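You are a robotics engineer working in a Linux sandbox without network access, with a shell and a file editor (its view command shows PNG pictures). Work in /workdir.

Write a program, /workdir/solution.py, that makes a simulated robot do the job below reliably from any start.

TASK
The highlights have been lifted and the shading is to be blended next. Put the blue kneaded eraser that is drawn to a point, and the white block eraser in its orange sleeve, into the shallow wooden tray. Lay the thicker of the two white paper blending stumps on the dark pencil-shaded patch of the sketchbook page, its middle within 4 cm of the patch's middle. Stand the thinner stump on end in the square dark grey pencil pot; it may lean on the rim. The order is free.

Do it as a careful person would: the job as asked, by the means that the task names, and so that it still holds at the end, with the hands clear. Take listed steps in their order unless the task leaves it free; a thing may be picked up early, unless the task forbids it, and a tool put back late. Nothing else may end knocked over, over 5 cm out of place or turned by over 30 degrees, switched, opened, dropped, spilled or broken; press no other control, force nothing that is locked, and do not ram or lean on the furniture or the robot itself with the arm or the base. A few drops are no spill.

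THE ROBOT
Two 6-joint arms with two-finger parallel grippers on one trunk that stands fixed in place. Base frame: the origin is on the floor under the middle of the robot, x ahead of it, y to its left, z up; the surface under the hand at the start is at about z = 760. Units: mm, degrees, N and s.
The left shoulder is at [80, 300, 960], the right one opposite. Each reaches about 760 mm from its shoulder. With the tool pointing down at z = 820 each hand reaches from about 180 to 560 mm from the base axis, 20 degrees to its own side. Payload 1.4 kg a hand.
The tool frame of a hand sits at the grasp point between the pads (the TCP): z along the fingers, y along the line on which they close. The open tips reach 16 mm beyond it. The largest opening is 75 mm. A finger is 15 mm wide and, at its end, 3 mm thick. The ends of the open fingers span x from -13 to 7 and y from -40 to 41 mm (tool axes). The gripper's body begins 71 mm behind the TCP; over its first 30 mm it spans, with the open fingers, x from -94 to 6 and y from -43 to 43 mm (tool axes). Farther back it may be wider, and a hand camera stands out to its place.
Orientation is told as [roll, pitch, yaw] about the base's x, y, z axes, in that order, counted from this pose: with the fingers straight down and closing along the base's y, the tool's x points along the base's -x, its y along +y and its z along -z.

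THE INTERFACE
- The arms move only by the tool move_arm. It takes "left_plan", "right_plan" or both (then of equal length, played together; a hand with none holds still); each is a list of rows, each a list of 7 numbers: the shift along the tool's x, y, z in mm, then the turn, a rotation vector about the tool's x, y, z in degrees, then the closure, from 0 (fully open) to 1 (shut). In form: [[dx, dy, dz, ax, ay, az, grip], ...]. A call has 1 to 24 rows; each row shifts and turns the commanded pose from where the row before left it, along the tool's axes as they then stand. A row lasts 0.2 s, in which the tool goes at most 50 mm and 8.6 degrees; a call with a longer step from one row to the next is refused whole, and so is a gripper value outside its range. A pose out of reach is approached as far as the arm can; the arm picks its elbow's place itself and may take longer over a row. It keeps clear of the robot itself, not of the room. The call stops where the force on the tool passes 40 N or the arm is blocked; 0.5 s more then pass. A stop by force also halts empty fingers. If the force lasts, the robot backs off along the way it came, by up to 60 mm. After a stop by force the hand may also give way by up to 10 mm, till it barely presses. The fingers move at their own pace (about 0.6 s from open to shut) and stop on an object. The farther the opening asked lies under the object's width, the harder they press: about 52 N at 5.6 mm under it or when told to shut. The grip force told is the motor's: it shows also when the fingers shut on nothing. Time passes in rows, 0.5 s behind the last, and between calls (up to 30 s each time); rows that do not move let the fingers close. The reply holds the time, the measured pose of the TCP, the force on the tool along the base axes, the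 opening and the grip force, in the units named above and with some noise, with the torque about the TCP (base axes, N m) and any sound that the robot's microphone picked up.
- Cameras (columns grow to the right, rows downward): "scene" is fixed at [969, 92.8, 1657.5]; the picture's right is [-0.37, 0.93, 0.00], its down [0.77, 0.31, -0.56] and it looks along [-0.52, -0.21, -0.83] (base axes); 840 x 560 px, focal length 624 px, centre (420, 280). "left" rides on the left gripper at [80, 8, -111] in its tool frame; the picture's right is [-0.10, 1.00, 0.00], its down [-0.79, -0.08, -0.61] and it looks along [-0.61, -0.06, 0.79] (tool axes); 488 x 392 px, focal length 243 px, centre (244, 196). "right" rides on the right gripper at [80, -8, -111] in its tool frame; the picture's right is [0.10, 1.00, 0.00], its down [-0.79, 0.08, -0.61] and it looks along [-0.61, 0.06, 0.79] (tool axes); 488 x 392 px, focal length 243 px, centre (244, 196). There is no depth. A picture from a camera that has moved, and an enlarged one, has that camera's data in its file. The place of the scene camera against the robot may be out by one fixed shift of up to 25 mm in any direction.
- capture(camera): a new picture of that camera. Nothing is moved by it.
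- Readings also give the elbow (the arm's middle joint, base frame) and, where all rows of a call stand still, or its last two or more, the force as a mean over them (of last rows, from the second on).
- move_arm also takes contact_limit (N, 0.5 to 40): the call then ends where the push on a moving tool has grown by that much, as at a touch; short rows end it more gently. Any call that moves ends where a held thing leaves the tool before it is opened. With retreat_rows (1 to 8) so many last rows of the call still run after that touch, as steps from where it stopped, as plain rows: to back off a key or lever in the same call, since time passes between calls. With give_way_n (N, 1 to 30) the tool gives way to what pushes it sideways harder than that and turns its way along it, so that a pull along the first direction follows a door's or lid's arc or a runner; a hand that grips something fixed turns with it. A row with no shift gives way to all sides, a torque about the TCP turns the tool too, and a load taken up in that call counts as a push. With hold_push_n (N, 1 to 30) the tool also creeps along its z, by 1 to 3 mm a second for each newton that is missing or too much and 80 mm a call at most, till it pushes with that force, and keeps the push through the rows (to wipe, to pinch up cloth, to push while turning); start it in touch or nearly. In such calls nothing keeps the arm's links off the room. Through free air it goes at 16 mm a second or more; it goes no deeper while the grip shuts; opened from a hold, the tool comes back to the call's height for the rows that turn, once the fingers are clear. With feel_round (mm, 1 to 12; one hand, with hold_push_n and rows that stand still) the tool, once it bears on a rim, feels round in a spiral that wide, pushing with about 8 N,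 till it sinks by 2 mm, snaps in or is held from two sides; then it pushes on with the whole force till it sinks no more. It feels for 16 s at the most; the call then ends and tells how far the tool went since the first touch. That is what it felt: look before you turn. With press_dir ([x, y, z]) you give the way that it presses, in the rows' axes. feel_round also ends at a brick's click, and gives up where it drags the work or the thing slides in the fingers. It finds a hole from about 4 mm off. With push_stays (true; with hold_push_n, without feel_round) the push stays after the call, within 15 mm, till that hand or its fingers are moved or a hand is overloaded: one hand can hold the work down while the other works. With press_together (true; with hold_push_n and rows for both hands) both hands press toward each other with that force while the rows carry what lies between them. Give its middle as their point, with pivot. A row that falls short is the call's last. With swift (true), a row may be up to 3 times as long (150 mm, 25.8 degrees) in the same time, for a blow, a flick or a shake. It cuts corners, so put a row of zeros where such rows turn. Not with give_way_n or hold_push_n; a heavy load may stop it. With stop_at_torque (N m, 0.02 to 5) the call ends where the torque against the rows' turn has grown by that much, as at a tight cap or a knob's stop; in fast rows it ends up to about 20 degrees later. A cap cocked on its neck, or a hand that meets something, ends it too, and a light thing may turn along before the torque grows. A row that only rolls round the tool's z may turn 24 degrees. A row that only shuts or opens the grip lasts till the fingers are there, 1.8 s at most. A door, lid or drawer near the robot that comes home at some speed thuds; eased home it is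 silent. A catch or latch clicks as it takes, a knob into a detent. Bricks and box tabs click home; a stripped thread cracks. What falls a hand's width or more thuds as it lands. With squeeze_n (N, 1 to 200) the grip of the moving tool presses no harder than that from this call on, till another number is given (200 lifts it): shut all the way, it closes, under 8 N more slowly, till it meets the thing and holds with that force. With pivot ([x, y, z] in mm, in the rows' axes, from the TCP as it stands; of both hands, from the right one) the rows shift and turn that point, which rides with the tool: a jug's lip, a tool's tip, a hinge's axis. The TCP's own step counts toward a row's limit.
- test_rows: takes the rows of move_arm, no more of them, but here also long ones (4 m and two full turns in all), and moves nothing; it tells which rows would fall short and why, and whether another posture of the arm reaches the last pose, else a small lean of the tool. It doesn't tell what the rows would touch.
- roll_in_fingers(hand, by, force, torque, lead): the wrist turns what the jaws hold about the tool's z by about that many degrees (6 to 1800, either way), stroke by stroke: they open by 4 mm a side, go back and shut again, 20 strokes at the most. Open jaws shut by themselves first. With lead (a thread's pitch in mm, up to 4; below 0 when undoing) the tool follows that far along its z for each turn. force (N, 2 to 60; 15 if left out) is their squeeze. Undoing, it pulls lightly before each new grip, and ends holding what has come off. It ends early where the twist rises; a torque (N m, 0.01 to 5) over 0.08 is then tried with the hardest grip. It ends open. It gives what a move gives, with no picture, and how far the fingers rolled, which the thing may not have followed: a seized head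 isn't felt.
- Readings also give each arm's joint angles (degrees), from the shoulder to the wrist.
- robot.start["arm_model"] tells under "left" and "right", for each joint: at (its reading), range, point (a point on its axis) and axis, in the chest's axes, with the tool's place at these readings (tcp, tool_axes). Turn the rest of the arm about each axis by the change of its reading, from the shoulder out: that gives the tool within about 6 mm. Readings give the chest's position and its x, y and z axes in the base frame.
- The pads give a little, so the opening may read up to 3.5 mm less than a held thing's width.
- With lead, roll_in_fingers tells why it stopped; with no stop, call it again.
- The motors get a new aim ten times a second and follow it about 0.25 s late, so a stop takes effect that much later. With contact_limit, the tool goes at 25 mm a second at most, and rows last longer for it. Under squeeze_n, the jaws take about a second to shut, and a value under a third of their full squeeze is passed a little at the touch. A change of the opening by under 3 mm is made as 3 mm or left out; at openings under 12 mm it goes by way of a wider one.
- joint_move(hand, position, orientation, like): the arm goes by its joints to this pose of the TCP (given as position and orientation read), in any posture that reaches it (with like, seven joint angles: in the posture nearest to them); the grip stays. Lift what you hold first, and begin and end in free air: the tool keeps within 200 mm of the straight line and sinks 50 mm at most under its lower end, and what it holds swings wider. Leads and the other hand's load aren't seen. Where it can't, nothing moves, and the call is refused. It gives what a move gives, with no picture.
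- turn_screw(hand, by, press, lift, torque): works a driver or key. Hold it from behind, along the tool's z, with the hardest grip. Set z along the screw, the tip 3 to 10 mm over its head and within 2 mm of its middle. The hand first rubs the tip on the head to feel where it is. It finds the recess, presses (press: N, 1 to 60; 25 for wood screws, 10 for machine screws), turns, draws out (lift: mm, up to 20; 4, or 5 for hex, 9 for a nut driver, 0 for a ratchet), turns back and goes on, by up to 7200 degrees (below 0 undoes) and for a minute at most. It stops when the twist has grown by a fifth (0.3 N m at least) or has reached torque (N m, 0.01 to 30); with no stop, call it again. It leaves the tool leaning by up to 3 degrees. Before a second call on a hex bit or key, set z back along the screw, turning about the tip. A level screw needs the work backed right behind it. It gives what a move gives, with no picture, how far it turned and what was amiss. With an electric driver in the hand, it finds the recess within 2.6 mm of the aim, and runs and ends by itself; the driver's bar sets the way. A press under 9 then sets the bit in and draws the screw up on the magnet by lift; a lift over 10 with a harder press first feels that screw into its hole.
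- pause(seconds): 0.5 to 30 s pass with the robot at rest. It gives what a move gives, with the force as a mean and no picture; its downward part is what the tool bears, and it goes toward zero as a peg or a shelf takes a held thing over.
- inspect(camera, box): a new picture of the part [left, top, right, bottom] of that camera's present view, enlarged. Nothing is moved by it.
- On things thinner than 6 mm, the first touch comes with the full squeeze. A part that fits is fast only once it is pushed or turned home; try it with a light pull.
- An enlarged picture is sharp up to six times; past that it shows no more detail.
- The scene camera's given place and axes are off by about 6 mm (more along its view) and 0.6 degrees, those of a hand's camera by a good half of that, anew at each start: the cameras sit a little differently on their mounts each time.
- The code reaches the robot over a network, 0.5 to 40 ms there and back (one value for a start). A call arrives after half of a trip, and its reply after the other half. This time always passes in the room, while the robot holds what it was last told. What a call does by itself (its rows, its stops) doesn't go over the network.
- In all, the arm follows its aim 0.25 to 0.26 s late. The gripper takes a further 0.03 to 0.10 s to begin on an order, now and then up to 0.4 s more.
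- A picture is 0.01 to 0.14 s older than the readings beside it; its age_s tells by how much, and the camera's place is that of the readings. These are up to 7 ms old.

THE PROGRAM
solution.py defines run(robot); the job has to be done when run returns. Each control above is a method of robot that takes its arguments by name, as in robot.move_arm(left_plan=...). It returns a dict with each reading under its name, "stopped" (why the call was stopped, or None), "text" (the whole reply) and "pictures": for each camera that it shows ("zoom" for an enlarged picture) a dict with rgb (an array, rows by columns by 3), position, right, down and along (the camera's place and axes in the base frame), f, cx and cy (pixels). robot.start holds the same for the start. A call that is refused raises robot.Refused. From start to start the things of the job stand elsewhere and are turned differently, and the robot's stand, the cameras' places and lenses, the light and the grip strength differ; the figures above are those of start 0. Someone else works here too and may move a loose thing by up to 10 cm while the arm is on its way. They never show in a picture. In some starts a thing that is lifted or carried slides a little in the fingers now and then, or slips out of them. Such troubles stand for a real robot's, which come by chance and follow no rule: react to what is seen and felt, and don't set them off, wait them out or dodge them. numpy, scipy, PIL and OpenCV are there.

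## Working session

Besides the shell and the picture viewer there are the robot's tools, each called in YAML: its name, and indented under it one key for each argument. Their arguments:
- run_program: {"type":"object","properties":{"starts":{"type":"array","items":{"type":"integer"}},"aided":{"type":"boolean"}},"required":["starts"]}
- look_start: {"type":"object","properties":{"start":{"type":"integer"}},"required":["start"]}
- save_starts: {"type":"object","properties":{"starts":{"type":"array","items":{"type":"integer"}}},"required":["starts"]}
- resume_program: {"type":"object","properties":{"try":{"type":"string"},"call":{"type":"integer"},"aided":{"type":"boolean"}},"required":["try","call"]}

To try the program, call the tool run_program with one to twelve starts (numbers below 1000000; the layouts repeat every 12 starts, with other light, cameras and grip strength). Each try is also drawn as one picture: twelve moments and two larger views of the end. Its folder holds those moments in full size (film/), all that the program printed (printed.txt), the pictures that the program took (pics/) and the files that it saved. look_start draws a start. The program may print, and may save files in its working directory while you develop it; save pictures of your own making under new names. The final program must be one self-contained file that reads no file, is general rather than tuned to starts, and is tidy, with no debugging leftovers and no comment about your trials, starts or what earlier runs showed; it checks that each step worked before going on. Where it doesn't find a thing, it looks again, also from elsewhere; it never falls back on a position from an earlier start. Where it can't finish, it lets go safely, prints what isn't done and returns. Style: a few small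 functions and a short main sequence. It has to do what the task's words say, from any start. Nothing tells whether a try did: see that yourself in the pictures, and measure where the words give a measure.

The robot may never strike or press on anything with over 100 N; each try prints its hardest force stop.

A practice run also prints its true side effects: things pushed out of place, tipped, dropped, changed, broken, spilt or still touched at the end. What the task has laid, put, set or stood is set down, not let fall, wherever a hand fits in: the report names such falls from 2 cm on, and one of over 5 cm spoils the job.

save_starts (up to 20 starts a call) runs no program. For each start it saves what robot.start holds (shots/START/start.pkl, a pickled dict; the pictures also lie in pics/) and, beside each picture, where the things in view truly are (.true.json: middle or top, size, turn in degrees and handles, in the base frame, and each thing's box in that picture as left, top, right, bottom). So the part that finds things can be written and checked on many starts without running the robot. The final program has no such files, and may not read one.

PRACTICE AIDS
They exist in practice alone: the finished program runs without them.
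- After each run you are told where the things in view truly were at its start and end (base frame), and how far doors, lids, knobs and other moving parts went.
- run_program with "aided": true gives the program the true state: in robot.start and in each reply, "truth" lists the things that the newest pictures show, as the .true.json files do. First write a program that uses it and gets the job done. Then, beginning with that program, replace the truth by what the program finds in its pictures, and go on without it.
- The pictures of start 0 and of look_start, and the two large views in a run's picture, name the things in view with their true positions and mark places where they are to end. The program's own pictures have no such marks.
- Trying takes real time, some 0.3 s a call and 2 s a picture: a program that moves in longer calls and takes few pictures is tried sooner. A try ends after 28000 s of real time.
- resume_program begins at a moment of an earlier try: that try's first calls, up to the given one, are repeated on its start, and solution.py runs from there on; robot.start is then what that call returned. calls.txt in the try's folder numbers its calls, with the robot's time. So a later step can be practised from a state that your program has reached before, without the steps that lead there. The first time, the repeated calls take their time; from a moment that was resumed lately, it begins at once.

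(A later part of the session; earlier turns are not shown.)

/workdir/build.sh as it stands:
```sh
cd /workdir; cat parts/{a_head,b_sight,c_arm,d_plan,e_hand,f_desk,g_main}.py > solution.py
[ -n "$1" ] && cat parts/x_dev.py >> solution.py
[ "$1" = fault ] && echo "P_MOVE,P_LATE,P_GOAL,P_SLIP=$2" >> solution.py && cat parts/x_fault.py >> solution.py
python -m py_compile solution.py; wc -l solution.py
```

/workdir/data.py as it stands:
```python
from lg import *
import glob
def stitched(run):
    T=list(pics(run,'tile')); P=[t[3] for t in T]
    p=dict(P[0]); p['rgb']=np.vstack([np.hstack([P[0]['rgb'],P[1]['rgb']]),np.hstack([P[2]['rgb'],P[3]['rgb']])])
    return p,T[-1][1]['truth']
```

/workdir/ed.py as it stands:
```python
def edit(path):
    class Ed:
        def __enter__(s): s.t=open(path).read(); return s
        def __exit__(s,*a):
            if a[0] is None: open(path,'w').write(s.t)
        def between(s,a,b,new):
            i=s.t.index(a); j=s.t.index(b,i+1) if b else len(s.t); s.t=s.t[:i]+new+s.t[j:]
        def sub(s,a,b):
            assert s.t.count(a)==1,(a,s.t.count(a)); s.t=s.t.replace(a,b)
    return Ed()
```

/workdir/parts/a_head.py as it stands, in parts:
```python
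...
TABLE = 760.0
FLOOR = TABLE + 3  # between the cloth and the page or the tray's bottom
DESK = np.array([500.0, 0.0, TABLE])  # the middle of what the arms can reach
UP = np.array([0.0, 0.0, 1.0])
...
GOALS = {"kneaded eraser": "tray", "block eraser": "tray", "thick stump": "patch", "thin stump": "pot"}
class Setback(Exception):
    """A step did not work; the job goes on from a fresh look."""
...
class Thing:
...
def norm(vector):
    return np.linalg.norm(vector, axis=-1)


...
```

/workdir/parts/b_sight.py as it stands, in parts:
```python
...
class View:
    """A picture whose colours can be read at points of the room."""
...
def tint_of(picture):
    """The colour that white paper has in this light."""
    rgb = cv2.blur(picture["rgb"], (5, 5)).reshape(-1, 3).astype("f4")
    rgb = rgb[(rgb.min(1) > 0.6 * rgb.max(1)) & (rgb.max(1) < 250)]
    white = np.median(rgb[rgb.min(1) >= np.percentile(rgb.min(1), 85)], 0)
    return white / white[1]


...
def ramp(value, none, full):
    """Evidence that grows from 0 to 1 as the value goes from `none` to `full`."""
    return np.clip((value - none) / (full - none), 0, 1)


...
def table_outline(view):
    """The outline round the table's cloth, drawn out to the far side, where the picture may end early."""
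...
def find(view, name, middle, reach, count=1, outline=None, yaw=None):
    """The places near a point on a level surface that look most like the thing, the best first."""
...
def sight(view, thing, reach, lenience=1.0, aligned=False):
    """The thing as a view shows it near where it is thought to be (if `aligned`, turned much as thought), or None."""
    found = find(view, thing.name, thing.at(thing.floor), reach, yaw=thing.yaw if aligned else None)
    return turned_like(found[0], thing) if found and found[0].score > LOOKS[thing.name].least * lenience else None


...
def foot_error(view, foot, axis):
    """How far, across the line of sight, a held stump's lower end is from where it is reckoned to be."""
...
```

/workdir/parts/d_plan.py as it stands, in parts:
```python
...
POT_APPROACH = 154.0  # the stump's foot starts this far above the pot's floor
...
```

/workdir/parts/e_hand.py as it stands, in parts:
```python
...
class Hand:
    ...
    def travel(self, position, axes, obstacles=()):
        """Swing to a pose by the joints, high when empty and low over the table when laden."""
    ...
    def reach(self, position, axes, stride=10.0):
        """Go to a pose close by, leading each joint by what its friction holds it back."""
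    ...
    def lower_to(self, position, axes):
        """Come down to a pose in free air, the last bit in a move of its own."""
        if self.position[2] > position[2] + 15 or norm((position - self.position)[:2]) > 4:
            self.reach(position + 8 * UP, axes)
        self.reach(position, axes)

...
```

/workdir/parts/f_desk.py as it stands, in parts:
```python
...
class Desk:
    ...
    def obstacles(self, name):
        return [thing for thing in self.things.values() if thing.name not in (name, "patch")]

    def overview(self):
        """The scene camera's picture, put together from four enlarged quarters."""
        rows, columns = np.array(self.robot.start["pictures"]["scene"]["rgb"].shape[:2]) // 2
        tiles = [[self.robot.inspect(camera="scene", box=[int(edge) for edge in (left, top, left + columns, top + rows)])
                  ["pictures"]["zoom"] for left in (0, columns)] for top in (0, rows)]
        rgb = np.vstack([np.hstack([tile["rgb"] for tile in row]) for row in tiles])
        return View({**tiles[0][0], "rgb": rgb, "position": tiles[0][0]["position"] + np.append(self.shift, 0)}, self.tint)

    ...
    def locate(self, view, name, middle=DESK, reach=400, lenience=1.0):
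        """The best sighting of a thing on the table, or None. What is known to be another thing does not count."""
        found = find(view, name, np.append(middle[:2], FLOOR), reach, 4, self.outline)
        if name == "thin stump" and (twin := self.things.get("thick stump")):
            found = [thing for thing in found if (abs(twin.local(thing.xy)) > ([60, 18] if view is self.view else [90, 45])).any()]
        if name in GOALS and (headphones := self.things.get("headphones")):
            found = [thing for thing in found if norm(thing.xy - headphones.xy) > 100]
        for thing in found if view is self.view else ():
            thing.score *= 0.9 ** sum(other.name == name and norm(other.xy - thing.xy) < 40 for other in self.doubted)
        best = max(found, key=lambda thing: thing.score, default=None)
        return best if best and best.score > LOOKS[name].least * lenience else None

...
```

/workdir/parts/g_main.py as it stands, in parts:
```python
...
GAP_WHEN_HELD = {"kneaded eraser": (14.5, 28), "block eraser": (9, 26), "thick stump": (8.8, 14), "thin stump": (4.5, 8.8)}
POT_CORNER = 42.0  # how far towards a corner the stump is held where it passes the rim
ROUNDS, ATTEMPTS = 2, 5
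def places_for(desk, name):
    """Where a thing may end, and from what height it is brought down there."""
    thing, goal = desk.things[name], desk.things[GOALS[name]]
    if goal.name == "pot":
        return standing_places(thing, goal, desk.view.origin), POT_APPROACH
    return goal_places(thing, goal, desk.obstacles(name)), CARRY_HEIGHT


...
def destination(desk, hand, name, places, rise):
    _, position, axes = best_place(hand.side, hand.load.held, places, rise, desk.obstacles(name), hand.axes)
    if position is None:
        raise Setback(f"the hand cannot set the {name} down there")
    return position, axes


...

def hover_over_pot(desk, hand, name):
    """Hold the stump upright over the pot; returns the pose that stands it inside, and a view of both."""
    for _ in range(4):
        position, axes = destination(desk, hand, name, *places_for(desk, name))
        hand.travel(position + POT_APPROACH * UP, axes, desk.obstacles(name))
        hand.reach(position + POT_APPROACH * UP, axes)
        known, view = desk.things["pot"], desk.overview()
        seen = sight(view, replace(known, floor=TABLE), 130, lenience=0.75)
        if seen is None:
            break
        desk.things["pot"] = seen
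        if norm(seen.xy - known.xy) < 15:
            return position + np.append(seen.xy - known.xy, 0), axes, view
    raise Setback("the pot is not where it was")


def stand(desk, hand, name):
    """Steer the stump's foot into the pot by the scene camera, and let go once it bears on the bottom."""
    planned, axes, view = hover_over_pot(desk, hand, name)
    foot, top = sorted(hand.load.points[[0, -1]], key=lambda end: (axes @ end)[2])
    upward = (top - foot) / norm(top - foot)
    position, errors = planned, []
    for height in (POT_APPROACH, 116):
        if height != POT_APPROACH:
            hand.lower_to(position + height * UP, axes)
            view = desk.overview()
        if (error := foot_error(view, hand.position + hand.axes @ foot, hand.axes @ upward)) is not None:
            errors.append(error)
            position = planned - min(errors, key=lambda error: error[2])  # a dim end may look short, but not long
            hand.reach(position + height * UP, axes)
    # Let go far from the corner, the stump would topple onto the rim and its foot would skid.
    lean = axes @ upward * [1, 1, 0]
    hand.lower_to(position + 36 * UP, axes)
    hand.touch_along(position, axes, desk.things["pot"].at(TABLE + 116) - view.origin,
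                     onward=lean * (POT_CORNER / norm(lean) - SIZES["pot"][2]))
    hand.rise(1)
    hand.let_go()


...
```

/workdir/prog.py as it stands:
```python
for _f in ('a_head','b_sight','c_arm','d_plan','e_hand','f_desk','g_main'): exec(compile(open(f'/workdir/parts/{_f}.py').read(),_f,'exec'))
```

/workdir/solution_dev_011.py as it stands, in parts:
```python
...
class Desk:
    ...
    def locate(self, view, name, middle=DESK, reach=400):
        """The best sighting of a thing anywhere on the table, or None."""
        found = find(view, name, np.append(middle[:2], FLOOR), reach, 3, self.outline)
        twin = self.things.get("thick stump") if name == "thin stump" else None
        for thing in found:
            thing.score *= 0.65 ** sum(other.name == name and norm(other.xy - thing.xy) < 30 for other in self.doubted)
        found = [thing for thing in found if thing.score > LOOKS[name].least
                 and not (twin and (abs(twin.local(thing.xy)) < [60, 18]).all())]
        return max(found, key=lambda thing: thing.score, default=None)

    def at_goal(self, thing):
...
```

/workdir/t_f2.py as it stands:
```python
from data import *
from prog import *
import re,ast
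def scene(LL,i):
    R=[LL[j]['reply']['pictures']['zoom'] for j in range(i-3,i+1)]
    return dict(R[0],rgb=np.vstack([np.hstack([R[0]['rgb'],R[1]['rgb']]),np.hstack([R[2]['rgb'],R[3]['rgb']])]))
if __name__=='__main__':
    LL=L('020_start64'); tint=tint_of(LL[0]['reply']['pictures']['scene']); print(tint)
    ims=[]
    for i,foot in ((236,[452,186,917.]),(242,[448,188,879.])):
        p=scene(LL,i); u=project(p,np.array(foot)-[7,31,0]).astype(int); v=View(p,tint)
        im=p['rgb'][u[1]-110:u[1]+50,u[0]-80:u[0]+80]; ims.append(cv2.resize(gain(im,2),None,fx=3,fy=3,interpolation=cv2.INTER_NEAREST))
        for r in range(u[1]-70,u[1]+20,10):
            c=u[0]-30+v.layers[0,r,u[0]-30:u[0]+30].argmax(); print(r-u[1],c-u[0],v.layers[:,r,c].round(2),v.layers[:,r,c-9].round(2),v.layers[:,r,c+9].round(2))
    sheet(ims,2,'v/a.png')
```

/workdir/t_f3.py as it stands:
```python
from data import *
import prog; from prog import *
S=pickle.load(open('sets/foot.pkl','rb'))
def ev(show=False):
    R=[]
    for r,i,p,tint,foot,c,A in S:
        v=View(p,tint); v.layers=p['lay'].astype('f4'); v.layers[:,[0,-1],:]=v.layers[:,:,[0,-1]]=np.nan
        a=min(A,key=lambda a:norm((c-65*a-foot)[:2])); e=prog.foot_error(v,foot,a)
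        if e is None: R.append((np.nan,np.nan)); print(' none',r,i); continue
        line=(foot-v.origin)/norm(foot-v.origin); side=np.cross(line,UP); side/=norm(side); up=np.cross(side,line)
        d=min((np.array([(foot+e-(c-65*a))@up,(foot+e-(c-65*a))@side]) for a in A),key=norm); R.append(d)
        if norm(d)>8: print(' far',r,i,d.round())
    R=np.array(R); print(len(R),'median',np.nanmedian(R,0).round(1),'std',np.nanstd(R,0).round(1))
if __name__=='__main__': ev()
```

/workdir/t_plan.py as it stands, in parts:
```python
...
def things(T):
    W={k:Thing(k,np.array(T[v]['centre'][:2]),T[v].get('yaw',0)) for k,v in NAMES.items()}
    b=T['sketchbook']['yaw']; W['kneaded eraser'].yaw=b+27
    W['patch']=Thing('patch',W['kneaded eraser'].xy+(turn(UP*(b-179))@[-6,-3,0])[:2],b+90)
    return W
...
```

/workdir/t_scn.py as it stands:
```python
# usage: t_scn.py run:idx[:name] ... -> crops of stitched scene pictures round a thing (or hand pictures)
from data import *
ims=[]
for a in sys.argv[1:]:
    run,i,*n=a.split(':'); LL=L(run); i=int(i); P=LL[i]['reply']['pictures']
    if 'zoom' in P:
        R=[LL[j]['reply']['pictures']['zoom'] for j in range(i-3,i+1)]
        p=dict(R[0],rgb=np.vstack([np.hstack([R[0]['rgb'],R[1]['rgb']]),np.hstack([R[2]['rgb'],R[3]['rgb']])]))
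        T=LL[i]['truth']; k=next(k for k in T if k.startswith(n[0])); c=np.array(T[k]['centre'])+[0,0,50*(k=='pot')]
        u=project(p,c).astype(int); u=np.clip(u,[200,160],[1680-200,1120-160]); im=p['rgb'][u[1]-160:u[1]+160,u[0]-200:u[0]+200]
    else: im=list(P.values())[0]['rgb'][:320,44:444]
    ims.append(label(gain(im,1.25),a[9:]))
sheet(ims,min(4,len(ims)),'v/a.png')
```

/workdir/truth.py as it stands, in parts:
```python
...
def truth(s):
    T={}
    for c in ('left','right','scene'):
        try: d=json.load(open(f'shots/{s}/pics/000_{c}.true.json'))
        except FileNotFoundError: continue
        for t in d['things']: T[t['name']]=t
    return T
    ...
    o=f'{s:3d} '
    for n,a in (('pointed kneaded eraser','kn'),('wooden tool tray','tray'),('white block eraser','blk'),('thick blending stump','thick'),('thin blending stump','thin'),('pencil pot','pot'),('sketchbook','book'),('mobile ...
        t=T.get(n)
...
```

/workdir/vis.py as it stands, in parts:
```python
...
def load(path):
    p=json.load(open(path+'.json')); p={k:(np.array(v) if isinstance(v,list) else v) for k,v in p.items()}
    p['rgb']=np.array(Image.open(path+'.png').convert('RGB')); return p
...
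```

```bash
cd /workdir && grep -E "^(83|123) survey" runs/026_start64/dbg.txt; python - <<'E'
from t_f2 import *
LL=L('026_start64'); tint=tint_of(LL[0]['reply']['pictures']['scene'])
for i in (42,83,123):
    T=LL[i]['truth']['kneaded eraser']; print(T)
    v=View(scene(LL,i),tint)
    f=find(v,'kneaded eraser',np.append(T['centre'][:2],FLOOR),60,2); print([(t.xy.round(),round(t.yaw),round(float(t.score),2)) for t in f])
    print([(t.xy.round(),round(t.yaw),round(float(t.score),2)) for t in find(v,'thin stump',np.append(DESK[:2],FLOOR),400,4,table_outline(v))])
E
python t_scn.py 026_start64:42:knead 026_start64:83:knead 026_start64:58 026_start64:99
```

```text
83 survey [-0. 17.] [] headp 1.00 [583. 321.] -9|tray 0.91 (-8,-8,0)|patch 1.00 [611.  94.] 84|pot 0.82 (2,6,1)|block 0.90 (2,-2,1)|thick 0.92 (-0,4,-1)|thin  0.78 (207,-539,6)
123 survey [-0. 17.] [] headp 1.00 [583. 321.] -8|tray 0.91 (-8,-8,0)|patch 0.61 [617.  92.] 82|pot 0.85 (3,5,-0)|block 0.90 (2,-2,1)|thick 0.92 (-0,4,-1)|thin  0.77 (-1,2,1)
{'centre': [574.0, 33.0, 772.0], 'corners': [[598.0, 34.0, 779.0], [597.0, 40.0, 778.0], [559.0, 35.0, 768.0], [564.0, 20.0, 769.0]], 'top_z': 782.0}
[(array([572.,   3.]), 295, 0.17), (array([574., -27.]), -14, 0.0)]
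[(array([678., -45.]), 176, 0.81), (array([220., -36.]), 108, 0.78), (array([685., 313.]), 112, 0.72), (array([593., 122.]), 86, 0.46)]
{'centre': [574.0, 33.0, 772.0], 'corners': [[598.0, 34.0, 779.0], [598.0, 40.0, 778.0], [559.0, 35.0, 768.0], [564.0, 20.0, 769.0]], 'top_z': 782.0}
[(array([572.,   4.]), 288, 0.17), (array([574., -27.]), -14, 0.0)]
[(array([679., -45.]), 176, 0.79), (array([221., -35.]), 108, 0.76), (array([685., 313.]), 112, 0.74), (array([593., 122.]), 86, 0.48)]
{'centre': [574.0, 33.0, 772.0], 'corners': [[598.0, 35.0, 779.0], [593.0, 42.0, 779.0], [558.0, 31.0, 765.0], [564.0, 20.0, 770.0]], 'top_z': 782.0}
[(array([572.,   3.]), 295, 0.19), (array([574., -27.]), -14, 0.0)]
[(array([679., -45.]), 176, 0.79), (array([221., -36.]), 107, 0.76), (array([685., 314.]), 113, 0.71), (array([592.,  73.]), 91, 0.45)]
```

View /workdir/v/a.png

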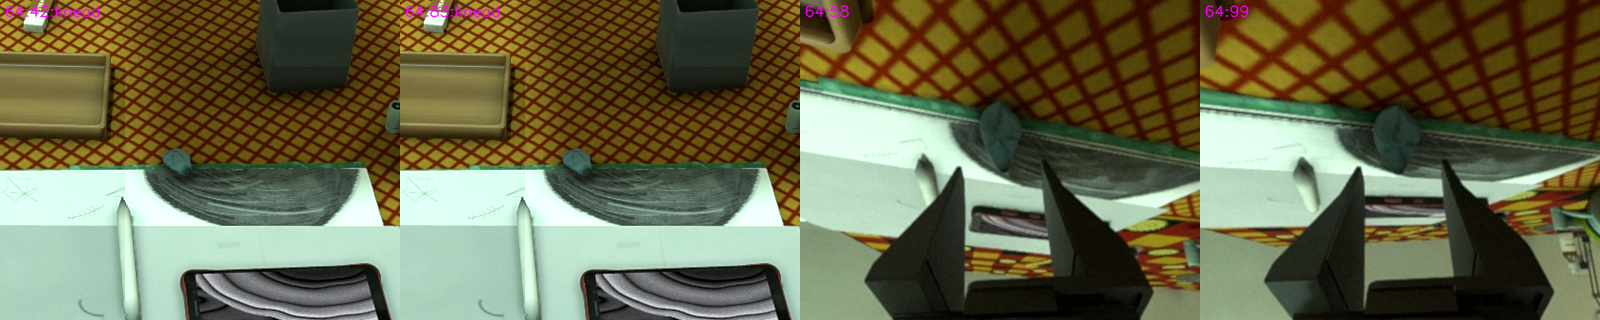

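```bash
cd /workdir && cat truth.py | head -20; python - <<'E'
from truth import *
import numpy as np
for s in range(12):
    T=truth(s)
    if isinstance(T,list): T={t['name']:t for t in T}
    H=[T[k]['centre'][:2] for k in T if 'ear cup' in k or k=='folding headphones']
    print(s,H,{k[:9]:int(min(np.hypot(*np.subtract(T[k]['centre'][:2],h)) for h in H)) for k in ('pointed kneaded eraser','white block eraser','thick blending stump','thin blending stump') if k in T and H})
E
grep -h "survey \[" runs/01[6-9]*/dbg.txt runs/02*/dbg.txt | grep -o "headp [0-9.]* \[[^]]*\]" | awk '{gsub(/[\[\]]/," "); printf "%d %d\n", $3/20, $4/20}' | sort | uniq -c | sort -k2n -k3n | awk '{printf "%s:(%d,%d) ", $1,$2*20,$3*20}'
```

```text
import json,pickle,sys
def truth(s):
    T={}
    for c in ('left','right','scene'):
        try: d=json.load(open(f'shots/{s}/pics/000_{c}.true.json'))
        except FileNotFoundError: continue
        for t in d['things']: T[t['name']]=t
    return T
if __name__=='__main__':
  for s in map(int,sys.argv[1:]):
    T=truth(s); st=pickle.load(open(f'shots/{s}/start.pkl','rb'))
    o=f'{s:3d} '
    for n,a in (('pointed kneaded eraser','kn'),('wooden tool tray','tray'),('white block eraser','blk'),('thick blending stump','thick'),('thin blending stump','thin'),('pencil pot','pot'),('sketchbook','book'),('mobile phone','ph')):
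        t=T.get(n)
        o+=f"{a}:"+(','.join(str(int(x)) for x in t['centre'])+(f"/{int(t['yaw'])}" if 'yaw' in t else '') if t else '-')+' '
    p=st['pictures']['scene']
    print(o); print('     cam',p['position'],p['f'],'L',st['left_position'],'R',st['right_position'],st['chest position'], [ (n,T[n]['size']) for n in ('wooden tool tray','white block eraser','thick blending stump','thin blending stump','pencil pot') if n in T] if s<3 else '')
0 [[821.0, -222.0]] {'pointed k': 437, 'white blo': 499, 'thick ble': 374, 'thin blen': 415}
1 [[821.0, -222.0]] {'pointed k': 437, 'white blo': 557, 'thick ble': 374, 'thin blen': 611}
2 [[771.0, -222.0]] {'pointed k': 437, 'white blo': 541, 'thick ble': 374, 'thin blen': 412}
3 [] {}
4 [[580.0, 299.0], [618.0, 312.0], [672.0, 321.0]] {'pointed k': 199, 'white blo': 457, 'thick ble': 340, 'thin blen': 476}
5 [[821.0, -172.0]] {'pointed k': 437, 'white blo': 505, 'thick ble': 374, 'thin blen': 451}
6 [] {}
7 [] {}
8 [] {}
9 [[771.0, -222.0], [749.0, -130.0]] {'pointed k': 213, 'white blo': 461, 'thick ble': 341, 'thin blen': 394}
10 [] {}
11 [[771.0, -122.0]] {'pointed k': 437, 'white blo': 586, 'thick ble': 374, 'thin blen': 519}
2:(520,300) 1:(540,280) 1:(540,300) 2:(540,320) 7:(560,300) 7:(560,320) 1:(560,340) 14:(580,300) 23:(580,320) 1:(700,0) 1:(700,20) 1:(720,-120) 2:(720,-40) 3:(720,0) 2:(740,-240) 1:(740,-200) 5:(740,-160) 2:(740,-140) 3:(740,-20) 1:(740,0) 1:(760,-180) 1:(760,-160) 1:(760,-140) 2:(760,-60) 2:(760,-40) 2:(760,-20) 2:(780,-140) 2:(780,-120) 2:(780,-100) 3:(780,-80) 3:(780,-40) 2:(780,0) 4:(800,-120) 2:(800,-100) 1:(800,-40) 6:(800,0) 1:(820,-160) 1:(820,-140) 5:(820,-120) 11:(820,-100) 1:(820,-60) 1:(840,-140) 
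```

```bash
cd /workdir && cat > /tmp/e.py <<'E'
from ed import edit
with edit('parts/f_desk.py') as e:
    e.between('''        if name in GOALS and (headphones''','''        best = max(found''','''        for thing in found:
            if name in GOALS and "headphones" in self.things:
                thing.score *= ramp(norm(thing.xy - self.things["headphones"].xy), 60, 150)
            if view is self.view:
                thing.score *= 0.9 ** sum(other.name == name and norm(other.xy - thing.xy) < 40 for other in self.doubted)
''')
with edit('parts/g_main.py') as e:
    e.between('''def hover_over_pot''','''    # Let go far from''','''def sight_pot(desk, view):
    return sight(view, replace(desk.things["pot"], floor=TABLE), 130, lenience=0.75)


def hover_over_pot(desk, hand, name):
    """Hold the stump upright over the pot; returns the pose that stands it inside, and a view of both."""
    for _ in range(4):
        position, axes = destination(desk, hand, name, *places_for(desk, name))
        hand.travel(position + POT_APPROACH * UP, axes, desk.obstacles(name))
        hand.reach(position + POT_APPROACH * UP, axes)
        known, view = desk.things["pot"], desk.overview()
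        if (seen := sight_pot(desk, view)) is None:
            break
        desk.things["pot"] = seen
        if norm(seen.xy - known.xy) < 15:
            return position + np.append(seen.xy - known.xy, 0), axes, view
    raise Setback("the pot is not where it was")


def stand(desk, hand, name):
    """Steer the stump's foot into the pot by the scene camera, and let go once it bears on the bottom."""
    planned, axes, view = hover_over_pot(desk, hand, name)
    foot, top = sorted(hand.load.points[[0, -1]], key=lambda end: (axes @ end)[2])
    upward = (top - foot) / norm(top - foot)
    position, errors = planned, []
    for height in (POT_APPROACH, POT_ENTRY):
        if height == POT_ENTRY:
            hand.lower_to(position + height * UP, axes)
            view = desk.overview()
            if (seen := sight_pot(desk, view)) and norm(seen.xy - desk.things["pot"].xy) > 20:
                raise Setback("the pot has been moved")
        if (error := foot_error(view, hand.position + hand.axes @ foot, hand.axes @ upward)) is not None:
            errors.append(error)
            position = planned - min(errors, key=lambda error: error[2])  # a dim end may look short, but not long
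            hand.reach(position + height * UP, axes)
''')
    e.sub('TABLE + 116','TABLE + POT_ENTRY')
    e.sub('POT_CORNER = 42.0','POT_ENTRY = 116.0  # the foot is looked at once more this far above the pot\'s floor\nPOT_CORNER = 42.0')
E
python -c "import sys; sys.path.insert(0,'.'); exec(open('/tmp/e.py').read())"; cat > t_p2.py <<'E'
from t_f3 import *
# pot sightings at first and second look, by run
D={}
for r,i,p,tint,foot,c,A in S:
    D.setdefault(r,[]).append(i)
from t_f2 import scene
for r,I in D.items():
    LL=L(r); tint=tint_of(LL[0]['reply']['pictures']['scene']); o=[]
    for i in I:
        P=LL[i]['truth']['pot']; v=View(scene(LL,i),tint)
        s=sight(v,Thing('pot',np.array(P['centre'][:2]),P['yaw'],floor=TABLE),130,0.75)
        o.append('None' if s is None else '%.2f(%.0f,%.0f)'%(s.score,*(s.xy-P['centre'][:2])))
    print(r[4:],*o,end=' | ')
E
python t_p2.py
```

```text
start20 0.92(-12,-8) 0.93(-12,-7) | start21 0.80(15,-15) 0.79(16,-16) | start22 0.93(-3,13) 0.90(-3,14) | start23 0.84(-2,20) 0.81(-3,20) | start24 0.80(18,11) 0.82(17,11) | start25 0.98(-30,7) 0.94(-29,7) | start26 0.95(14,4) 0.91(15,5) | start27 0.97(30,-8) 0.96(30,-8) | start28 0.92(6,8) 0.89(4,8) | start29 0.90(12,1) 0.93(13,2) | start35 0.80(-18,19) 0.77(-17,18) 0.74(-19,19) 0.76(-16,18) | start38 1.00(-22,-1) 0.96(-22,-2) | start40 0.91(6,-21) 0.84(6,-21) | start41 0.96(-20,-23) 0.96(-21,-23) | start35 0.79(-20,18) 0.85(-18,17) | start40 0.88(6,-21) 0.89(6,-21) | start48 0.85(27,-20) 0.79(26,-20) | start49 0.93(4,-20) 0.85(4,-22) | start43 0.96(-10,8) 0.95(-10,8) | start45 0.77(22,4) 0.90(21,4) | start47 0.90(-14,4) 0.87(-14,4) | start48 0.86(27,-20) 0.80(27,-20) | start52 0.97(-15,15) 0.88(-15,16) | start4 0.95(-1,21) 0.92(2,22) | start50 0.97(9,8) 0.95(4,4) | start51 0.94(11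,2) 0.93(10,2) | start54 1.00(8,-22) 0.96(8,-22) | start54 1.00(8,-21) 0.94(8,-21) | start64 0.83(2,-19) 0.88(2,-18) | 
```

```bash
cd /workdir && bash build.sh && (python -m pyflakes solution.py || true); awk 'length>125' solution.py | wc -l; python - <<'E'
import ast,re
src=open('solution.py').read(); t=ast.parse(src)
names=[n.name for n in ast.walk(t) if isinstance(n,(ast.FunctionDef,ast.ClassDef))]+[x.id for n in t.body if isinstance(n,ast.Assign) for g in n.targets for x in ast.walk(g) if isinstance(x,ast.Name)]
print([n for n in names if len(re.findall(r'\b'+n+r'\b',src))<2])
print(sorted(((n.end_lineno-n.lineno+1,n.name) for n in ast.walk(t) if isinstance(n,ast.FunctionDef)),reverse=True)[:10])
E
grep -n "#" solution.py | cut -c1-140
```

```text
1141 solution.py
2
['run']
[(25, 'survey'), (25, 'choose_grip'), (23, 'stand'), (22, 'pick'), (22, 'find'), (18, 'travel'), (18, 'transfer'), (16, 'joints_for'), (16, 'best_place'), (16, 'approach')]
19:FLOOR = TABLE + 3  # between the cloth and the page or the tray's bottom
20:DESK = np.array([500.0, 0.0, TABLE])  # the middle of what the arms can reach
24:# Length, width and height of the things of the job.
48:    floor: float = FLOOR  # the height of what it lies on
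91:# ---------------------------------------------------------------- reading pictures
93:Colour = namedtuple("Colour", "light red blue")  # logarithms of blue, of red / green and of blue / red
205:# ---------------------------------------------------------------- how the things look
333:# For each thing: its likeness, the least score that counts, a quick test for its middle,
334:# the step of the search, and the turn after which it looks the same.
442:# ---------------------------------------------------------------- the arm's geometry
444:ARM_FOOT = np.array([60.0, 300.0, 960.0])  # of the left arm; the right one mirrors it
549:# ---------------------------------------------------------------- choosing how to grip and set down
553:SPARE_GAP = 24.0  # the fingers come down this much wider than the thing
556:POT_APPROACH = 154.0  # the stump's foot starts this far above the pot's floor
563:    shift: float  # of the pads along the thing, from its middle
564:    flip: float   # 0: the camera is on the side that the thing's axis points to; 180: opposite
565:    lean: float   # along the thing, fingertips away from the camera
566:    roll: float   # about the thing
662:# ---------------------------------------------------------------- moving a hand
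665:FRICTION_LAG = np.array([0.12, 0.6, 0.25, 0.25, 0.15, 0.2])  # degrees that each joint trails its aim
666:TOUCH_RANGE = 32.0  # how far from the reckoned height a surface may be felt
669:Load = namedtuple("Load", "held points source")  # how a thing sits in the hand, and the pose that took it
766:        step = max(3.5, norm((position - ARM_FOOT * MIRROR[self.side])[:2]) / 100)  # stretched out, the arm has more play
814:# ---------------------------------------------------------------- keeping track of the desk
827:        self.laid, self.arrived = set(), set()  # let go at its goal; seen there
828:        self.surveyed = set()  # placed by the scene camera alone
829:        self.doubted = []  # sightings that have not led to a grip
830:        self.tried = {name: [] for name in GOALS}  # grips that have not brought a thing to its goal
831:        self.shift, self.shifts = np.zeros(2), []  # how far the scene camera is out
943:# ---------------------------------------------------------------- the job
945:SQUEEZE = {"kneaded eraser": 1, "block eraser": 15, "thick stump": 20, "thin stump": 20}  # putty keeps every dent
947:POT_ENTRY = 116.0  # the foot is looked at once more this far above the pot's floor
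948:POT_CORNER = 42.0  # how far towards a corner the stump is held where it passes the rim
1084:            position = planned - min(errors, key=lambda error: error[2])  # a dim end may look short, but not long
1086:    # Let go far from the corner, the stump would topple onto the rim and its foot would skid.
python3.13: No module named pyflakes
```

run_program:
  starts: [2000,2001,2002,2003,2004,2005]

```text
start 2000: the program ran to its end; ended at 383 s after 262 calls; force stops 0; side effects: none; picture: runs/027_start2000/film.png
truly, at the start (base frame, mm): pointed kneaded eraser middle [384.0, -145.0, 772.0]; wooden tool tray middle [355.0, 65.0, 769.0], turned 11.0 degrees; white block eraser middle [382.0, 234.0, 766.0], turned -79.0 degrees; thick blending stump middle [460.0, -270.0, 771.0], turned -180.0 degrees; sketchbook middle [499.0, -264.0, 763.0], turned 179.0 degrees; thin blending stump middle [572.0, 232.0, 764.0], turned -163.0 degrees; pencil pot middle [724.0, 71.0, 809.0], turned -84.0 degrees; phone volume key middle [477.0, -188.0, 771.0], slid to -0.0 (shut 0.0, open 1.0); thin paper sheet middle [555.0, -260.0, 765.0], its own corners [[709.0, -54.0, 764.0], [432.0, -35.0, 765.0], [401.0, -472.0, 765.0], [680.0, -464.0, 765.0]], 100% lying open; mobile phone middle [516.0, -149.0, 771.0], turned 179.0 degrees; plain wooden pencil middle [724.0, -389.0, 763.0], turned 85.0 degrees; yellow pencil middle [680.0, -548.0, 764.0], turned -108.0 degrees; dark green pencil middle [701.0, -535.0, 764.0], turned -102.0 degrees; round kneaded eraser middle [779.0, -346.0, 769.0]; clear wrapper middle [783.0, -352.0, 761.0], its own corners [[802.0, -336.0, 760.0], [764.0, -327.0, 760.0], [765.0, -369.0, 761.0], [806.0, -373.0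, 762.0]], 100% lying open; sketchbook cover middle [482.0, -694.0, 763.0], turned to 0.0 degrees (shut 180.0, open 0.0)
truly, at the end (base frame, mm): pointed kneaded eraser middle [312.0, 55.0, 771.0]; wooden tool tray middle [354.0, 66.0, 769.0], turned 12.0 degrees; white block eraser middle [393.0, 73.0, 770.0], turned -140.0 degrees; thick blending stump middle [383.0, -166.0, 771.0], turned -98.0 degrees; sketchbook middle [499.0, -264.0, 763.0], turned 179.0 degrees; thin blending stump middle [755.0, 44.0, 827.0], turned 145.0 degrees; pencil pot middle [727.0, 69.0, 809.0], turned -86.0 degrees; sketchbook cover middle [482.0, -694.0, 763.0], turned to -0.0 degrees (shut 180.0, open 0.0)
truly, parts that move: phone volume key slides from 0 (shut) to 1 (open) mm: -0 at the start, -0 to -0 on the way, -0 at the end; sketchbook cover turns from 180 (shut) to 0 (open) degrees: 0 at the start, 0 to 0 on the way, -0 at the end; plain ear cup turns from 0 (shut) to 95 (open) degrees: 0 at the start, 0 to 0 on the way, 0 at the end; keyed ear cup turns from 0 (shut) to 95 (open) degrees: 0 at the start, 0 to 0 on the way, 0 at the end; phone power key slides from 0 (shut) to 1 (open) mm: -0 at the start, -0 to -0 on the way, -0 at the end; headphones power key slides from 0 (shut) to 1 (open) mm: -0 at the start, -0 to -0 on the way, -0 at the end
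The kneaded eraser is at the tray.
The block eraser is at the tray.
The thick stump is at the patch.
The thin stump is at the pot.

start 2001: the program ran to its end; ended at 303 s after 207 calls; force stops 0; side effects: none; picture: runs/027_start2001/film.png
truly, at the start (base frame, mm): pointed kneaded eraser middle [536.0, -127.0, 772.0]; wooden tool tray middle [333.0, 16.0, 769.0], turned -13.0 degrees; white block eraser middle [415.0, 188.0, 766.0], turned 78.0 degrees; thick blending stump middle [417.0, -211.0, 771.0], turned 94.0 degrees; sketchbook middle [426.0, -249.0, 763.0], turned 93.0 degrees; thin blending stump middle [495.0, 172.0, 764.0], turned 120.0 degrees; pencil pot middle [688.0, 51.0, 809.0], turned -178.0 degrees; thin paper sheet middle [433.0, -306.0, 765.0], its own corners [[649.0, -444.0, 764.0], [649.0, -167.0, 765.0], [211.0, -167.0, 765.0], [239.0, -444.0, 765.0]], 100% lying open; phone volume key middle [500.0, -222.0, 771.0], slid to -0.0 (shut 0.0, open 1.0); mobile phone middle [542.0, -259.0, 771.0], turned 93.0 degrees; plain wooden pencil middle [674.0, -439.0, 763.0], turned 85.0 degrees; round kneaded eraser middle [729.0, -396.0, 769.0]; clear wrapper middle [733.0, -402.0, 761.0], its own corners [[752.0, -386.0, 760.0], [714.0, -377.0, 760.0], [715.0, -419.0, 761.0], [756.0, -423.0, 762.0]], 100% lying open; keyed ear cup middle [771.0, -222.0, 800.0], turned to 0.0 degrees (shut 0.0, open 95.0); yellow pencil middle [630.0, -598.0, 764.0], turned -108.0 degrees; dark green pencil middle [651.0, -585.0, 764.0], turned -102.0 degrees
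truly, at the end (base frame, mm): pointed kneaded eraser middle [379.0, 12.0, 773.0]; wooden tool tray middle [333.0, 16.0, 769.0], turned -13.0 degrees; white block eraser middle [303.0, 24.0, 770.0], turned 152.0 degrees; thick blending stump middle [528.0, -124.0, 771.0], turned 0.0 degrees; sketchbook middle [426.0, -249.0, 763.0], turned 93.0 degrees; thin blending stump middle [717.0, 27.0, 827.0], turned 128.0 degrees; pencil pot middle [689.0, 50.0, 809.0], turned -177.0 degrees; thin paper sheet middle [433.0, -306.0, 765.0], its own corners [[649.0, -444.0, 764.0], [648.0, -166.0, 765.0], [210.0, -168.0, 765.0], [239.0, -445.0, 765.0]], 100% lying open
truly, parts that move: phone volume key slides from 0 (shut) to 1 (open) mm: -0 at the start, -0 to -0 on the way, -0 at the end; keyed ear cup turns from 0 (shut) to 95 (open) degrees: 0 at the start, 0 to 0 on the way, 0 at the end; plain ear cup turns from 0 (shut) to 95 (open) degrees: 0 at the start, 0 to 0 on the way, 0 at the end; phone power key slides from 0 (shut) to 1 (open) mm: -0 at the start, -0 to -0 on the way, -0 at the end; sketchbook cover turns from 180 (shut) to 0 (open) degrees: -2 at the start, -2 to -2 on the way, -2 at the end; headphones power key slides from 0 (shut) to 1 (open) mm: -0 at the start, -0 to -0 on the way, -0 at the end
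The kneaded eraser is at the tray.
The block eraser is at the tray.
The thick stump is at the patch.
The thin stump is at the pot.

start 2002: the program ran to its end; ended at 765 s after 484 calls; force stops 0; side effects: none; picture: runs/027_start2002/film.png
truly, at the start (base frame, mm): pointed kneaded eraser middle [384.0, -95.0, 772.0]; wooden tool tray middle [436.0, 92.0, 769.0], turned 1.0 degrees; white block eraser middle [392.0, 249.0, 766.0], turned 127.0 degrees; thick blending stump middle [460.0, -220.0, 771.0], turned -180.0 degrees; sketchbook middle [499.0, -214.0, 763.0], turned 179.0 degrees; thin blending stump middle [471.0, 248.0, 764.0], turned 66.0 degrees; pencil pot middle [683.0, 173.0, 809.0], turned -69.0 degrees; pencil shaving middle [315.0, -373.0, 761.0], turned -180.0 degrees; phone volume key middle [477.0, -138.0, 771.0], slid to -0.0 (shut 0.0, open 1.0); thin paper sheet middle [555.0, -210.0, 765.0], its own corners [[709.0, -4.0, 764.0], [432.0, 15.0, 765.0], [401.0, -422.0, 765.0], [680.0, -414.0, 765.0]], 100% lying open; mobile phone middle [516.0, -99.0, 771.0], turned 179.0 degrees; plain wooden pencil middle [724.0, -339.0, 763.0], turned 85.0 degrees; sketchbook cover middle [482.0, -644.0, 763.0], turned to 0.0 degrees (shut 180.0, open 0.0)
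truly, at the end (base frame, mm): pointed kneaded eraser middle [411.0, 108.0, 770.0]; wooden tool tray middle [443.0, 97.0, 769.0], turned 0.0 degrees; white block eraser middle [390.0, 97.0, 770.0], turned 150.0 degrees; thick blending stump middle [386.0, -110.0, 771.0], turned -101.0 degrees; sketchbook middle [499.0, -214.0, 763.0], turned 179.0 degrees; thin blending stump middle [722.0, 158.0, 827.0], turned -22.0 degrees; pencil pot middle [687.0, 172.0, 809.0], turned -66.0 degrees; sketchbook cover middle [482.0, -644.0, 763.0], turned to -0.0 degrees (shut 180.0, open 0.0)
truly, parts that move: phone volume key slides from 0 (shut) to 1 (open) mm: -0 at the start, -0 to -0 on the way, -0 at the end; sketchbook cover turns from 180 (shut) to 0 (open) degrees: 0 at the start, 0 to 0 on the way, -0 at the end; plain ear cup turns from 0 (shut) to 95 (open) degrees: 0 at the start, 0 to 0 on the way, 0 at the end; keyed ear cup turns from 0 (shut) to 95 (open) degrees: 0 at the start, 0 to 0 on the way, 0 at the end; phone power key slides from 0 (shut) to 1 (open) mm: -0 at the start, -0 to -0 on the way, -0 at the end
Setback with the kneaded eraser: the hand cannot set the kneaded eraser down there
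Setback with the kneaded eraser: the kneaded eraser is not where it was
Setback with the kneaded eraser: the kneaded eraser is not where it was
Setback with the kneaded eraser: the kneaded eraser is not where it was
Setback with the kneaded eraser: it slipped from the fingers
Setback with the kneaded eraser: it slipped from the fingers
Setback with the kneaded eraser: the fingers did not close on the kneaded eraser
Setback with the kneaded eraser: the fingers did not close on the kneaded eraser
Setback with the kneaded eraser: the fingers did not close on the kneaded eraser
Not done: the kneaded eraser is not at the tray.
The block eraser is at the tray.
The thick stump is at the patch.
The thin stump is at the pot.

start 2003: the program ran to its end; ended at 297 s after 210 calls; force stops 0; side effects: none; picture: runs/027_start2003/film.png
truly, at the start (base frame, mm): pointed kneaded eraser middle [334.0, -95.0, 772.0]; wooden tool tray middle [352.0, 100.0, 769.0], turned 168.0 degrees; white block eraser middle [322.0, 255.0, 766.0], turned -96.0 degrees; thick blending stump middle [410.0, -220.0, 771.0], turned -180.0 degrees; sketchbook middle [449.0, -214.0, 763.0], turned 179.0 degrees; thin blending stump middle [418.0, 259.0, 764.0], turned -67.0 degrees; pencil pot middle [705.0, 109.0, 809.0], turned -42.0 degrees; thin paper sheet middle [505.0, -210.0, 765.0], its own corners [[659.0, -4.0, 764.0], [382.0, 15.0, 765.0], [351.0, -422.0, 765.0], [630.0, -414.0, 765.0]], 100% lying open; phone volume key middle [427.0, -138.0, 771.0], slid to -0.0 (shut 0.0, open 1.0); phone power key middle [427.0, -110.0, 771.0], slid to -0.0 (shut 0.0, open 1.0); mobile phone middle [466.0, -99.0, 771.0], turned 179.0 degrees; plain wooden pencil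 middle [674.0, -339.0, 763.0], turned 85.0 degrees; yellow pencil middle [630.0, -498.0, 764.0], turned -108.0 degrees; dark green pencil middle [651.0, -485.0, 764.0], turned -102.0 degrees; sketchbook cover middle [432.0, -644.0, 763.0], turned to 0.0 degrees (shut 180.0, open 0.0); white eraser chip middle [702.0, -66.0, 762.0], turned -180.0 degrees
truly, at the end (base frame, mm): pointed kneaded eraser middle [387.0, 86.0, 771.0]; wooden tool tray middle [354.0, 101.0, 769.0], turned 168.0 degrees; white block eraser middle [320.0, 106.0, 770.0], turned -70.0 degrees; thick blending stump middle [327.0, -103.0, 771.0], turned -96.0 degrees; sketchbook middle [449.0, -214.0, 763.0], turned 179.0 degrees; thin blending stump middle [745.0, 109.0, 827.0], turned 5.0 degrees; pencil pot middle [708.0, 109.0, 809.0], turned -44.0 degrees; sketchbook cover middle [432.0, -644.0, 763.0], turned to -0.0 degrees (shut 180.0, open 0.0)
truly, parts that move: phone volume key slides from 0 (shut) to 1 (open) mm: -0 at the start, -0 to -0 on the way, -0 at the end; phone power key slides from 0 (shut) to 1 (open) mm: -0 at the start, -0 to -0 on the way, -0 at the end; sketchbook cover turns from 180 (shut) to 0 (open) degrees: 0 at the start, 0 to 0 on the way, -0 at the end; plain ear cup turns from 0 (shut) to 95 (open) degrees: 0 at the start, 0 to 0 on the way, 0 at the end; headphones power key slides from 0 (shut) to 1 (open) mm: -0 at the start, -0 to -0 on the way, -0 at the end; keyed ear cup turns from 0 (shut) to 95 (open) degrees: 0 at the start, 0 to 0 on the way, 0 at the end
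The kneaded eraser is at the tray.
The block eraser is at the tray.
The thick stump is at the patch.
The thin stump is at the pot.

start 2004: the program ran to its end; ended at 353 s after 257 calls; force stops 0; side effects: none; picture: runs/027_start2004/film.png
truly, at the start (base frame, mm): pointed kneaded eraser middle [384.0, -195.0, 772.0]; wooden tool tray middle [338.0, 7.0, 769.0], turned -3.0 degrees; white block eraser middle [468.0, 132.0, 766.0], turned -78.0 degrees; thick blending stump middle [460.0, -320.0, 771.0], turned -180.0 degrees; sketchbook middle [499.0, -314.0, 763.0], turned 179.0 degrees; thin blending stump middle [638.0, 151.0, 764.0], turned -36.0 degrees; pencil pot middle [717.0, 5.0, 809.0], turned 10.0 degrees; phone volume key middle [477.0, -238.0, 771.0], slid to -0.0 (shut 0.0, open 1.0); mobile phone middle [516.0, -199.0, 771.0], turned 179.0 degrees; thin paper sheet middle [555.0, -310.0, 765.0], its own corners [[709.0, -104.0, 764.0], [432.0, -85.0, 765.0], [401.0, -522.0, 765.0], [680.0, -514.0, 765.0]], 100% lying open; yellow pencil middle [680.0, -598.0, 764.0], turned -108.0 degrees; dark green pencil middle [701.0, -585.0, 764.0], turned -102.0 degrees; keyed ear cup middle [821.0, -222.0, 800.0], turned to 0.0 degrees (shut 0.0, open 95.0); plain ear cup middle [799.0, -130.0, 801.0], turned to 0.0 degrees (shut 0.0, open 95.0)
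truly, at the end (base frame, mm): pointed kneaded eraser middle [290.0, 18.0, 772.0]; wooden tool tray middle [337.0, 9.0, 769.0], turned -3.0 degrees; white block eraser middle [375.0, 9.0, 770.0], turned -19.0 degrees; thick blending stump middle [387.0, -204.0, 771.0], turned -99.0 degrees; sketchbook middle [499.0, -314.0, 763.0], turned 179.0 degrees; thin blending stump middle [739.0, 41.0, 827.0], turned 56.0 degrees; pencil pot middle [718.0, 9.0, 809.0], turned 12.0 degrees; pencil shaving middle [315.0, -473.0, 761.0], turned -180.0 degrees; sketchbook cover middle [482.0, -744.0, 763.0], turned to -0.0 degrees (shut 180.0, open 0.0)
truly, parts that move: phone volume key slides from 0 (shut) to 1 (open) mm: -0 at the start, -0 to -0 on the way, -0 at the end; keyed ear cup turns from 0 (shut) to 95 (open) degrees: 0 at the start, 0 to 0 on the way, 0 at the end; plain ear cup turns from 0 (shut) to 95 (open) degrees: 0 at the start, 0 to 0 on the way, 0 at the end; sketchbook cover turns from 180 (shut) to 0 (open) degrees: 0 at the start, 0 to 0 on the way, -0 at the end; phone power key slides from 0 (shut) to 1 (open) mm: -0 at the start, -0 to -0 on the way, -0 at the end
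The kneaded eraser is at the tray.
The block eraser is at the tray.
The thick stump is at the patch.
The thin stump is at the pot.

start 2005: the program ran to its end; ended at 284 s after 207 calls; force stops 0; side effects: none; picture: runs/027_start2005/film.png
truly, at the start (base frame, mm): pointed kneaded eraser middle [384.0, -195.0, 772.0]; wooden tool tray middle [387.0, 6.0, 769.0], turned -160.0 degrees; white block eraser middle [440.0, 185.0, 766.0], turned -153.0 degrees; thick blending stump middle [460.0, -320.0, 771.0], turned -180.0 degrees; sketchbook middle [499.0, -314.0, 763.0], turned 179.0 degrees; thin blending stump middle [420.0, 240.0, 764.0], turned 8.0 degrees; pencil pot middle [584.0, 50.0, 809.0], turned 125.0 degrees; phone volume key middle [477.0, -238.0, 771.0], slid to -0.0 (shut 0.0, open 1.0); mobile phone middle [516.0, -199.0, 771.0], turned 179.0 degrees; thin paper sheet middle [555.0, -310.0, 765.0], its own corners [[709.0, -104.0, 764.0], [432.0, -85.0, 765.0], [401.0, -522.0, 765.0], [680.0, -514.0, 765.0]], 100% lying open; yellow pencil middle [680.0, -598.0, 764.0], turned -108.0 degrees; dark green pencil middle [701.0, -585.0, 764.0], turned -102.0 degrees; keyed ear cup middle [821.0, -222.0, 800.0], turned to 0.0 degrees (shut 0.0, open 95.0); plain ear cup middle [799.0, -130.0, 801.0], turned to 0.0 degrees (shut 0.0, open 95.0)
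truly, at the end (base frame, mm): pointed kneaded eraser middle [350.0, 3.0, 771.0]; wooden tool tray middle [386.0, 9.0, 769.0], turned -160.0 degrees; white block eraser middle [412.0, 23.0, 770.0], turned -143.0 degrees; thick blending stump middle [386.0, -208.0, 771.0], turned -94.0 degrees; sketchbook middle [499.0, -314.0, 763.0], turned 179.0 degrees; thin blending stump middle [620.0, 44.0, 827.0], turned -10.0 degrees; pencil pot middle [584.0, 50.0, 809.0], turned 126.0 degrees; pencil shaving middle [315.0, -473.0, 761.0], turned -180.0 degrees; sketchbook cover middle [482.0, -744.0, 763.0], turned to -0.0 degrees (shut 180.0, open 0.0)
truly, parts that move: phone volume key slides from 0 (shut) to 1 (open) mm: -0 at the start, -0 to -0 on the way, -0 at the end; keyed ear cup turns from 0 (shut) to 95 (open) degrees: 0 at the start, 0 to 0 on the way, 0 at the end; plain ear cup turns from 0 (shut) to 95 (open) degrees: 0 at the start, 0 to 0 on the way, 0 at the end; sketchbook cover turns from 180 (shut) to 0 (open) degrees: 0 at the start, 0 to 0 on the way, -0 at the end; phone power key slides from 0 (shut) to 1 (open) mm: -0 at the start, -0 to -0 on the way, -0 at the end
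The kneaded eraser is at the tray.
The block eraser is at the tray.
The thick stump is at the patch.
The thin stump is at the pot.
```

View /workdir/runs/027_start2002/film.png

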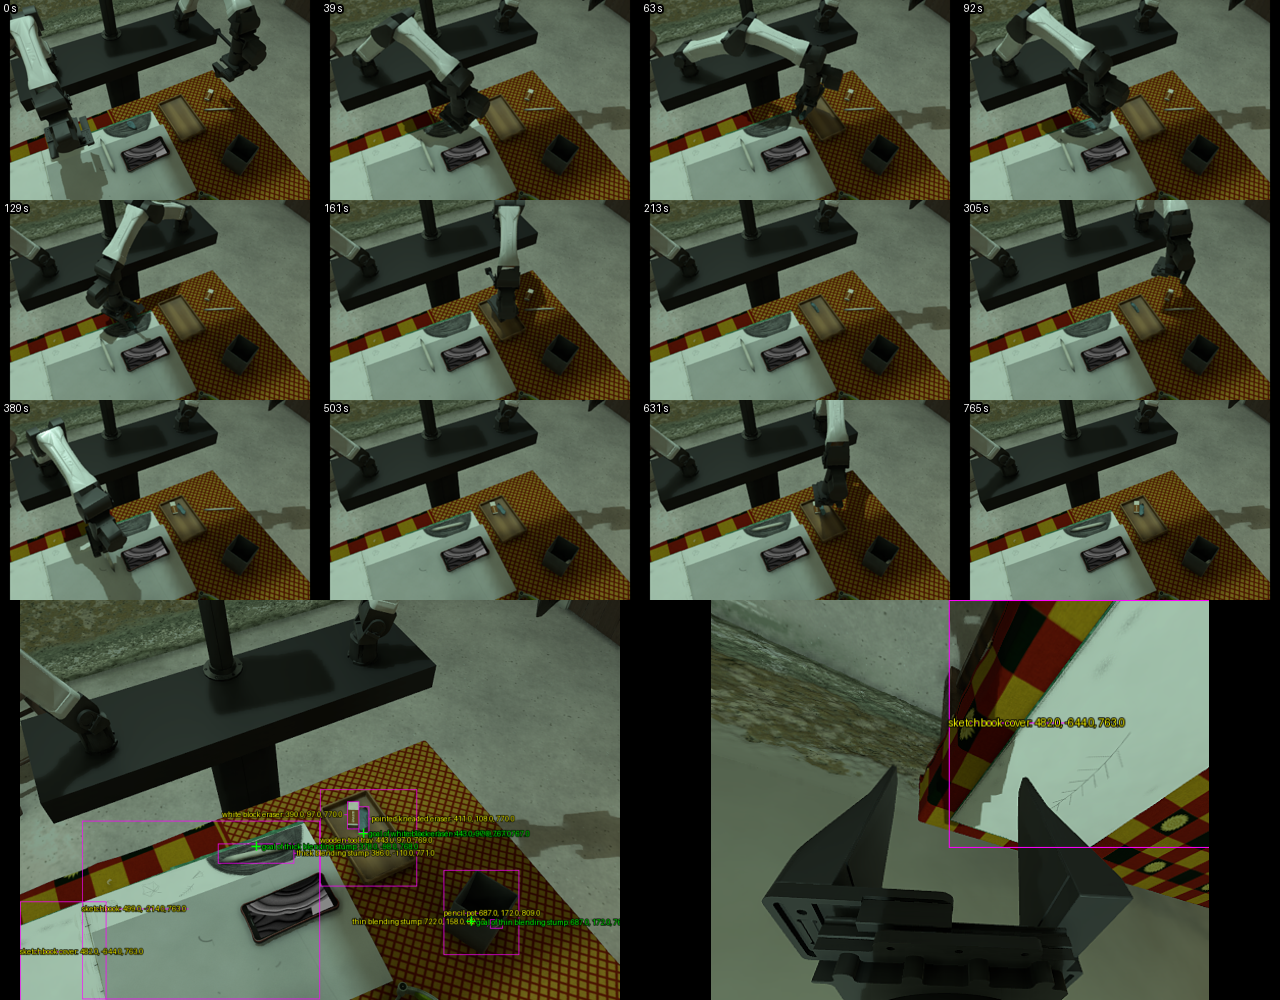

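```bash
cd /workdir; ls runs/027_start2002/pics | grep png | grep -v zoom | tr '\n' ' '; grep -E "capture|inspect" runs/027_start2002/calls.txt | awk '{printf "%s%s ", $1, substr($4,1,1)}' | cut -c1-900; bash build.sh dev
```

```text
000_left.png 000_right.png 000_scene.png 011_right.png 016_right.png 020_right.png 023_right.png 040_right.png 074_left.png 079_left.png 082_left.png 085_left.png 101_left.png 127_left.png 129_left.png 131_left.png 136_right.png 138_right.png 144_left.png 154_left.png 156_left.png 158_left.png 167_left.png 169_left.png 171_left.png 180_left.png 184_left.png 187_left.png 190_left.png 205_left.png 233_right.png 238_right.png 241_right.png 244_right.png 256_right.png 280_left.png 285_left.png 288_left.png 291_left.png 346_left.png 350_left.png 353_left.png 356_left.png 383_left.png 387_left.png 390_left.png 393_left.png 420_left.png 424_left.png 428_left.png 431_left.png 457_left.png 459_left.png 461_left.png 465_left.png 468_left.png 471_left.png 493_left.png 495_left.png 497_left.png 501_left.png 504_left.png 507_left.png 3i 4i 5i 6i 9c 13c 16c 19c 32c 53i 54i 55i 56i 59c 63c 66c 69c 82c 99i 100i 101i 102i 104c 106c 108c 112c 114c 119c 122i 123i 124i 125i 127c 129c 131c 134i 135i 136i 137i 139c 141c 143c 146i 147i 148i 149i 151c 155c 158c 161c 175c 196i 197i 198i 199i 201c 205c 208c 211c 222c 240i 241i 242i 243i 245c 249c 252c 255c 267i 268i 269i 270i 274i 275i 276i 277i 302i 303i 304i 305i 308c 312c 315c 318c 337i 338i 339i 340i 343c 347c 350c 353c 373i 374i 375i 376i 379c 383c 386c 389c 409i 410i 411i 412i 414c 416c 418c 422c 425c 428c 444i 445i 446i 447i 449c 451c 453c 457c 460c 463c 481i 482i 483i 484i 
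1201 solution.py
```

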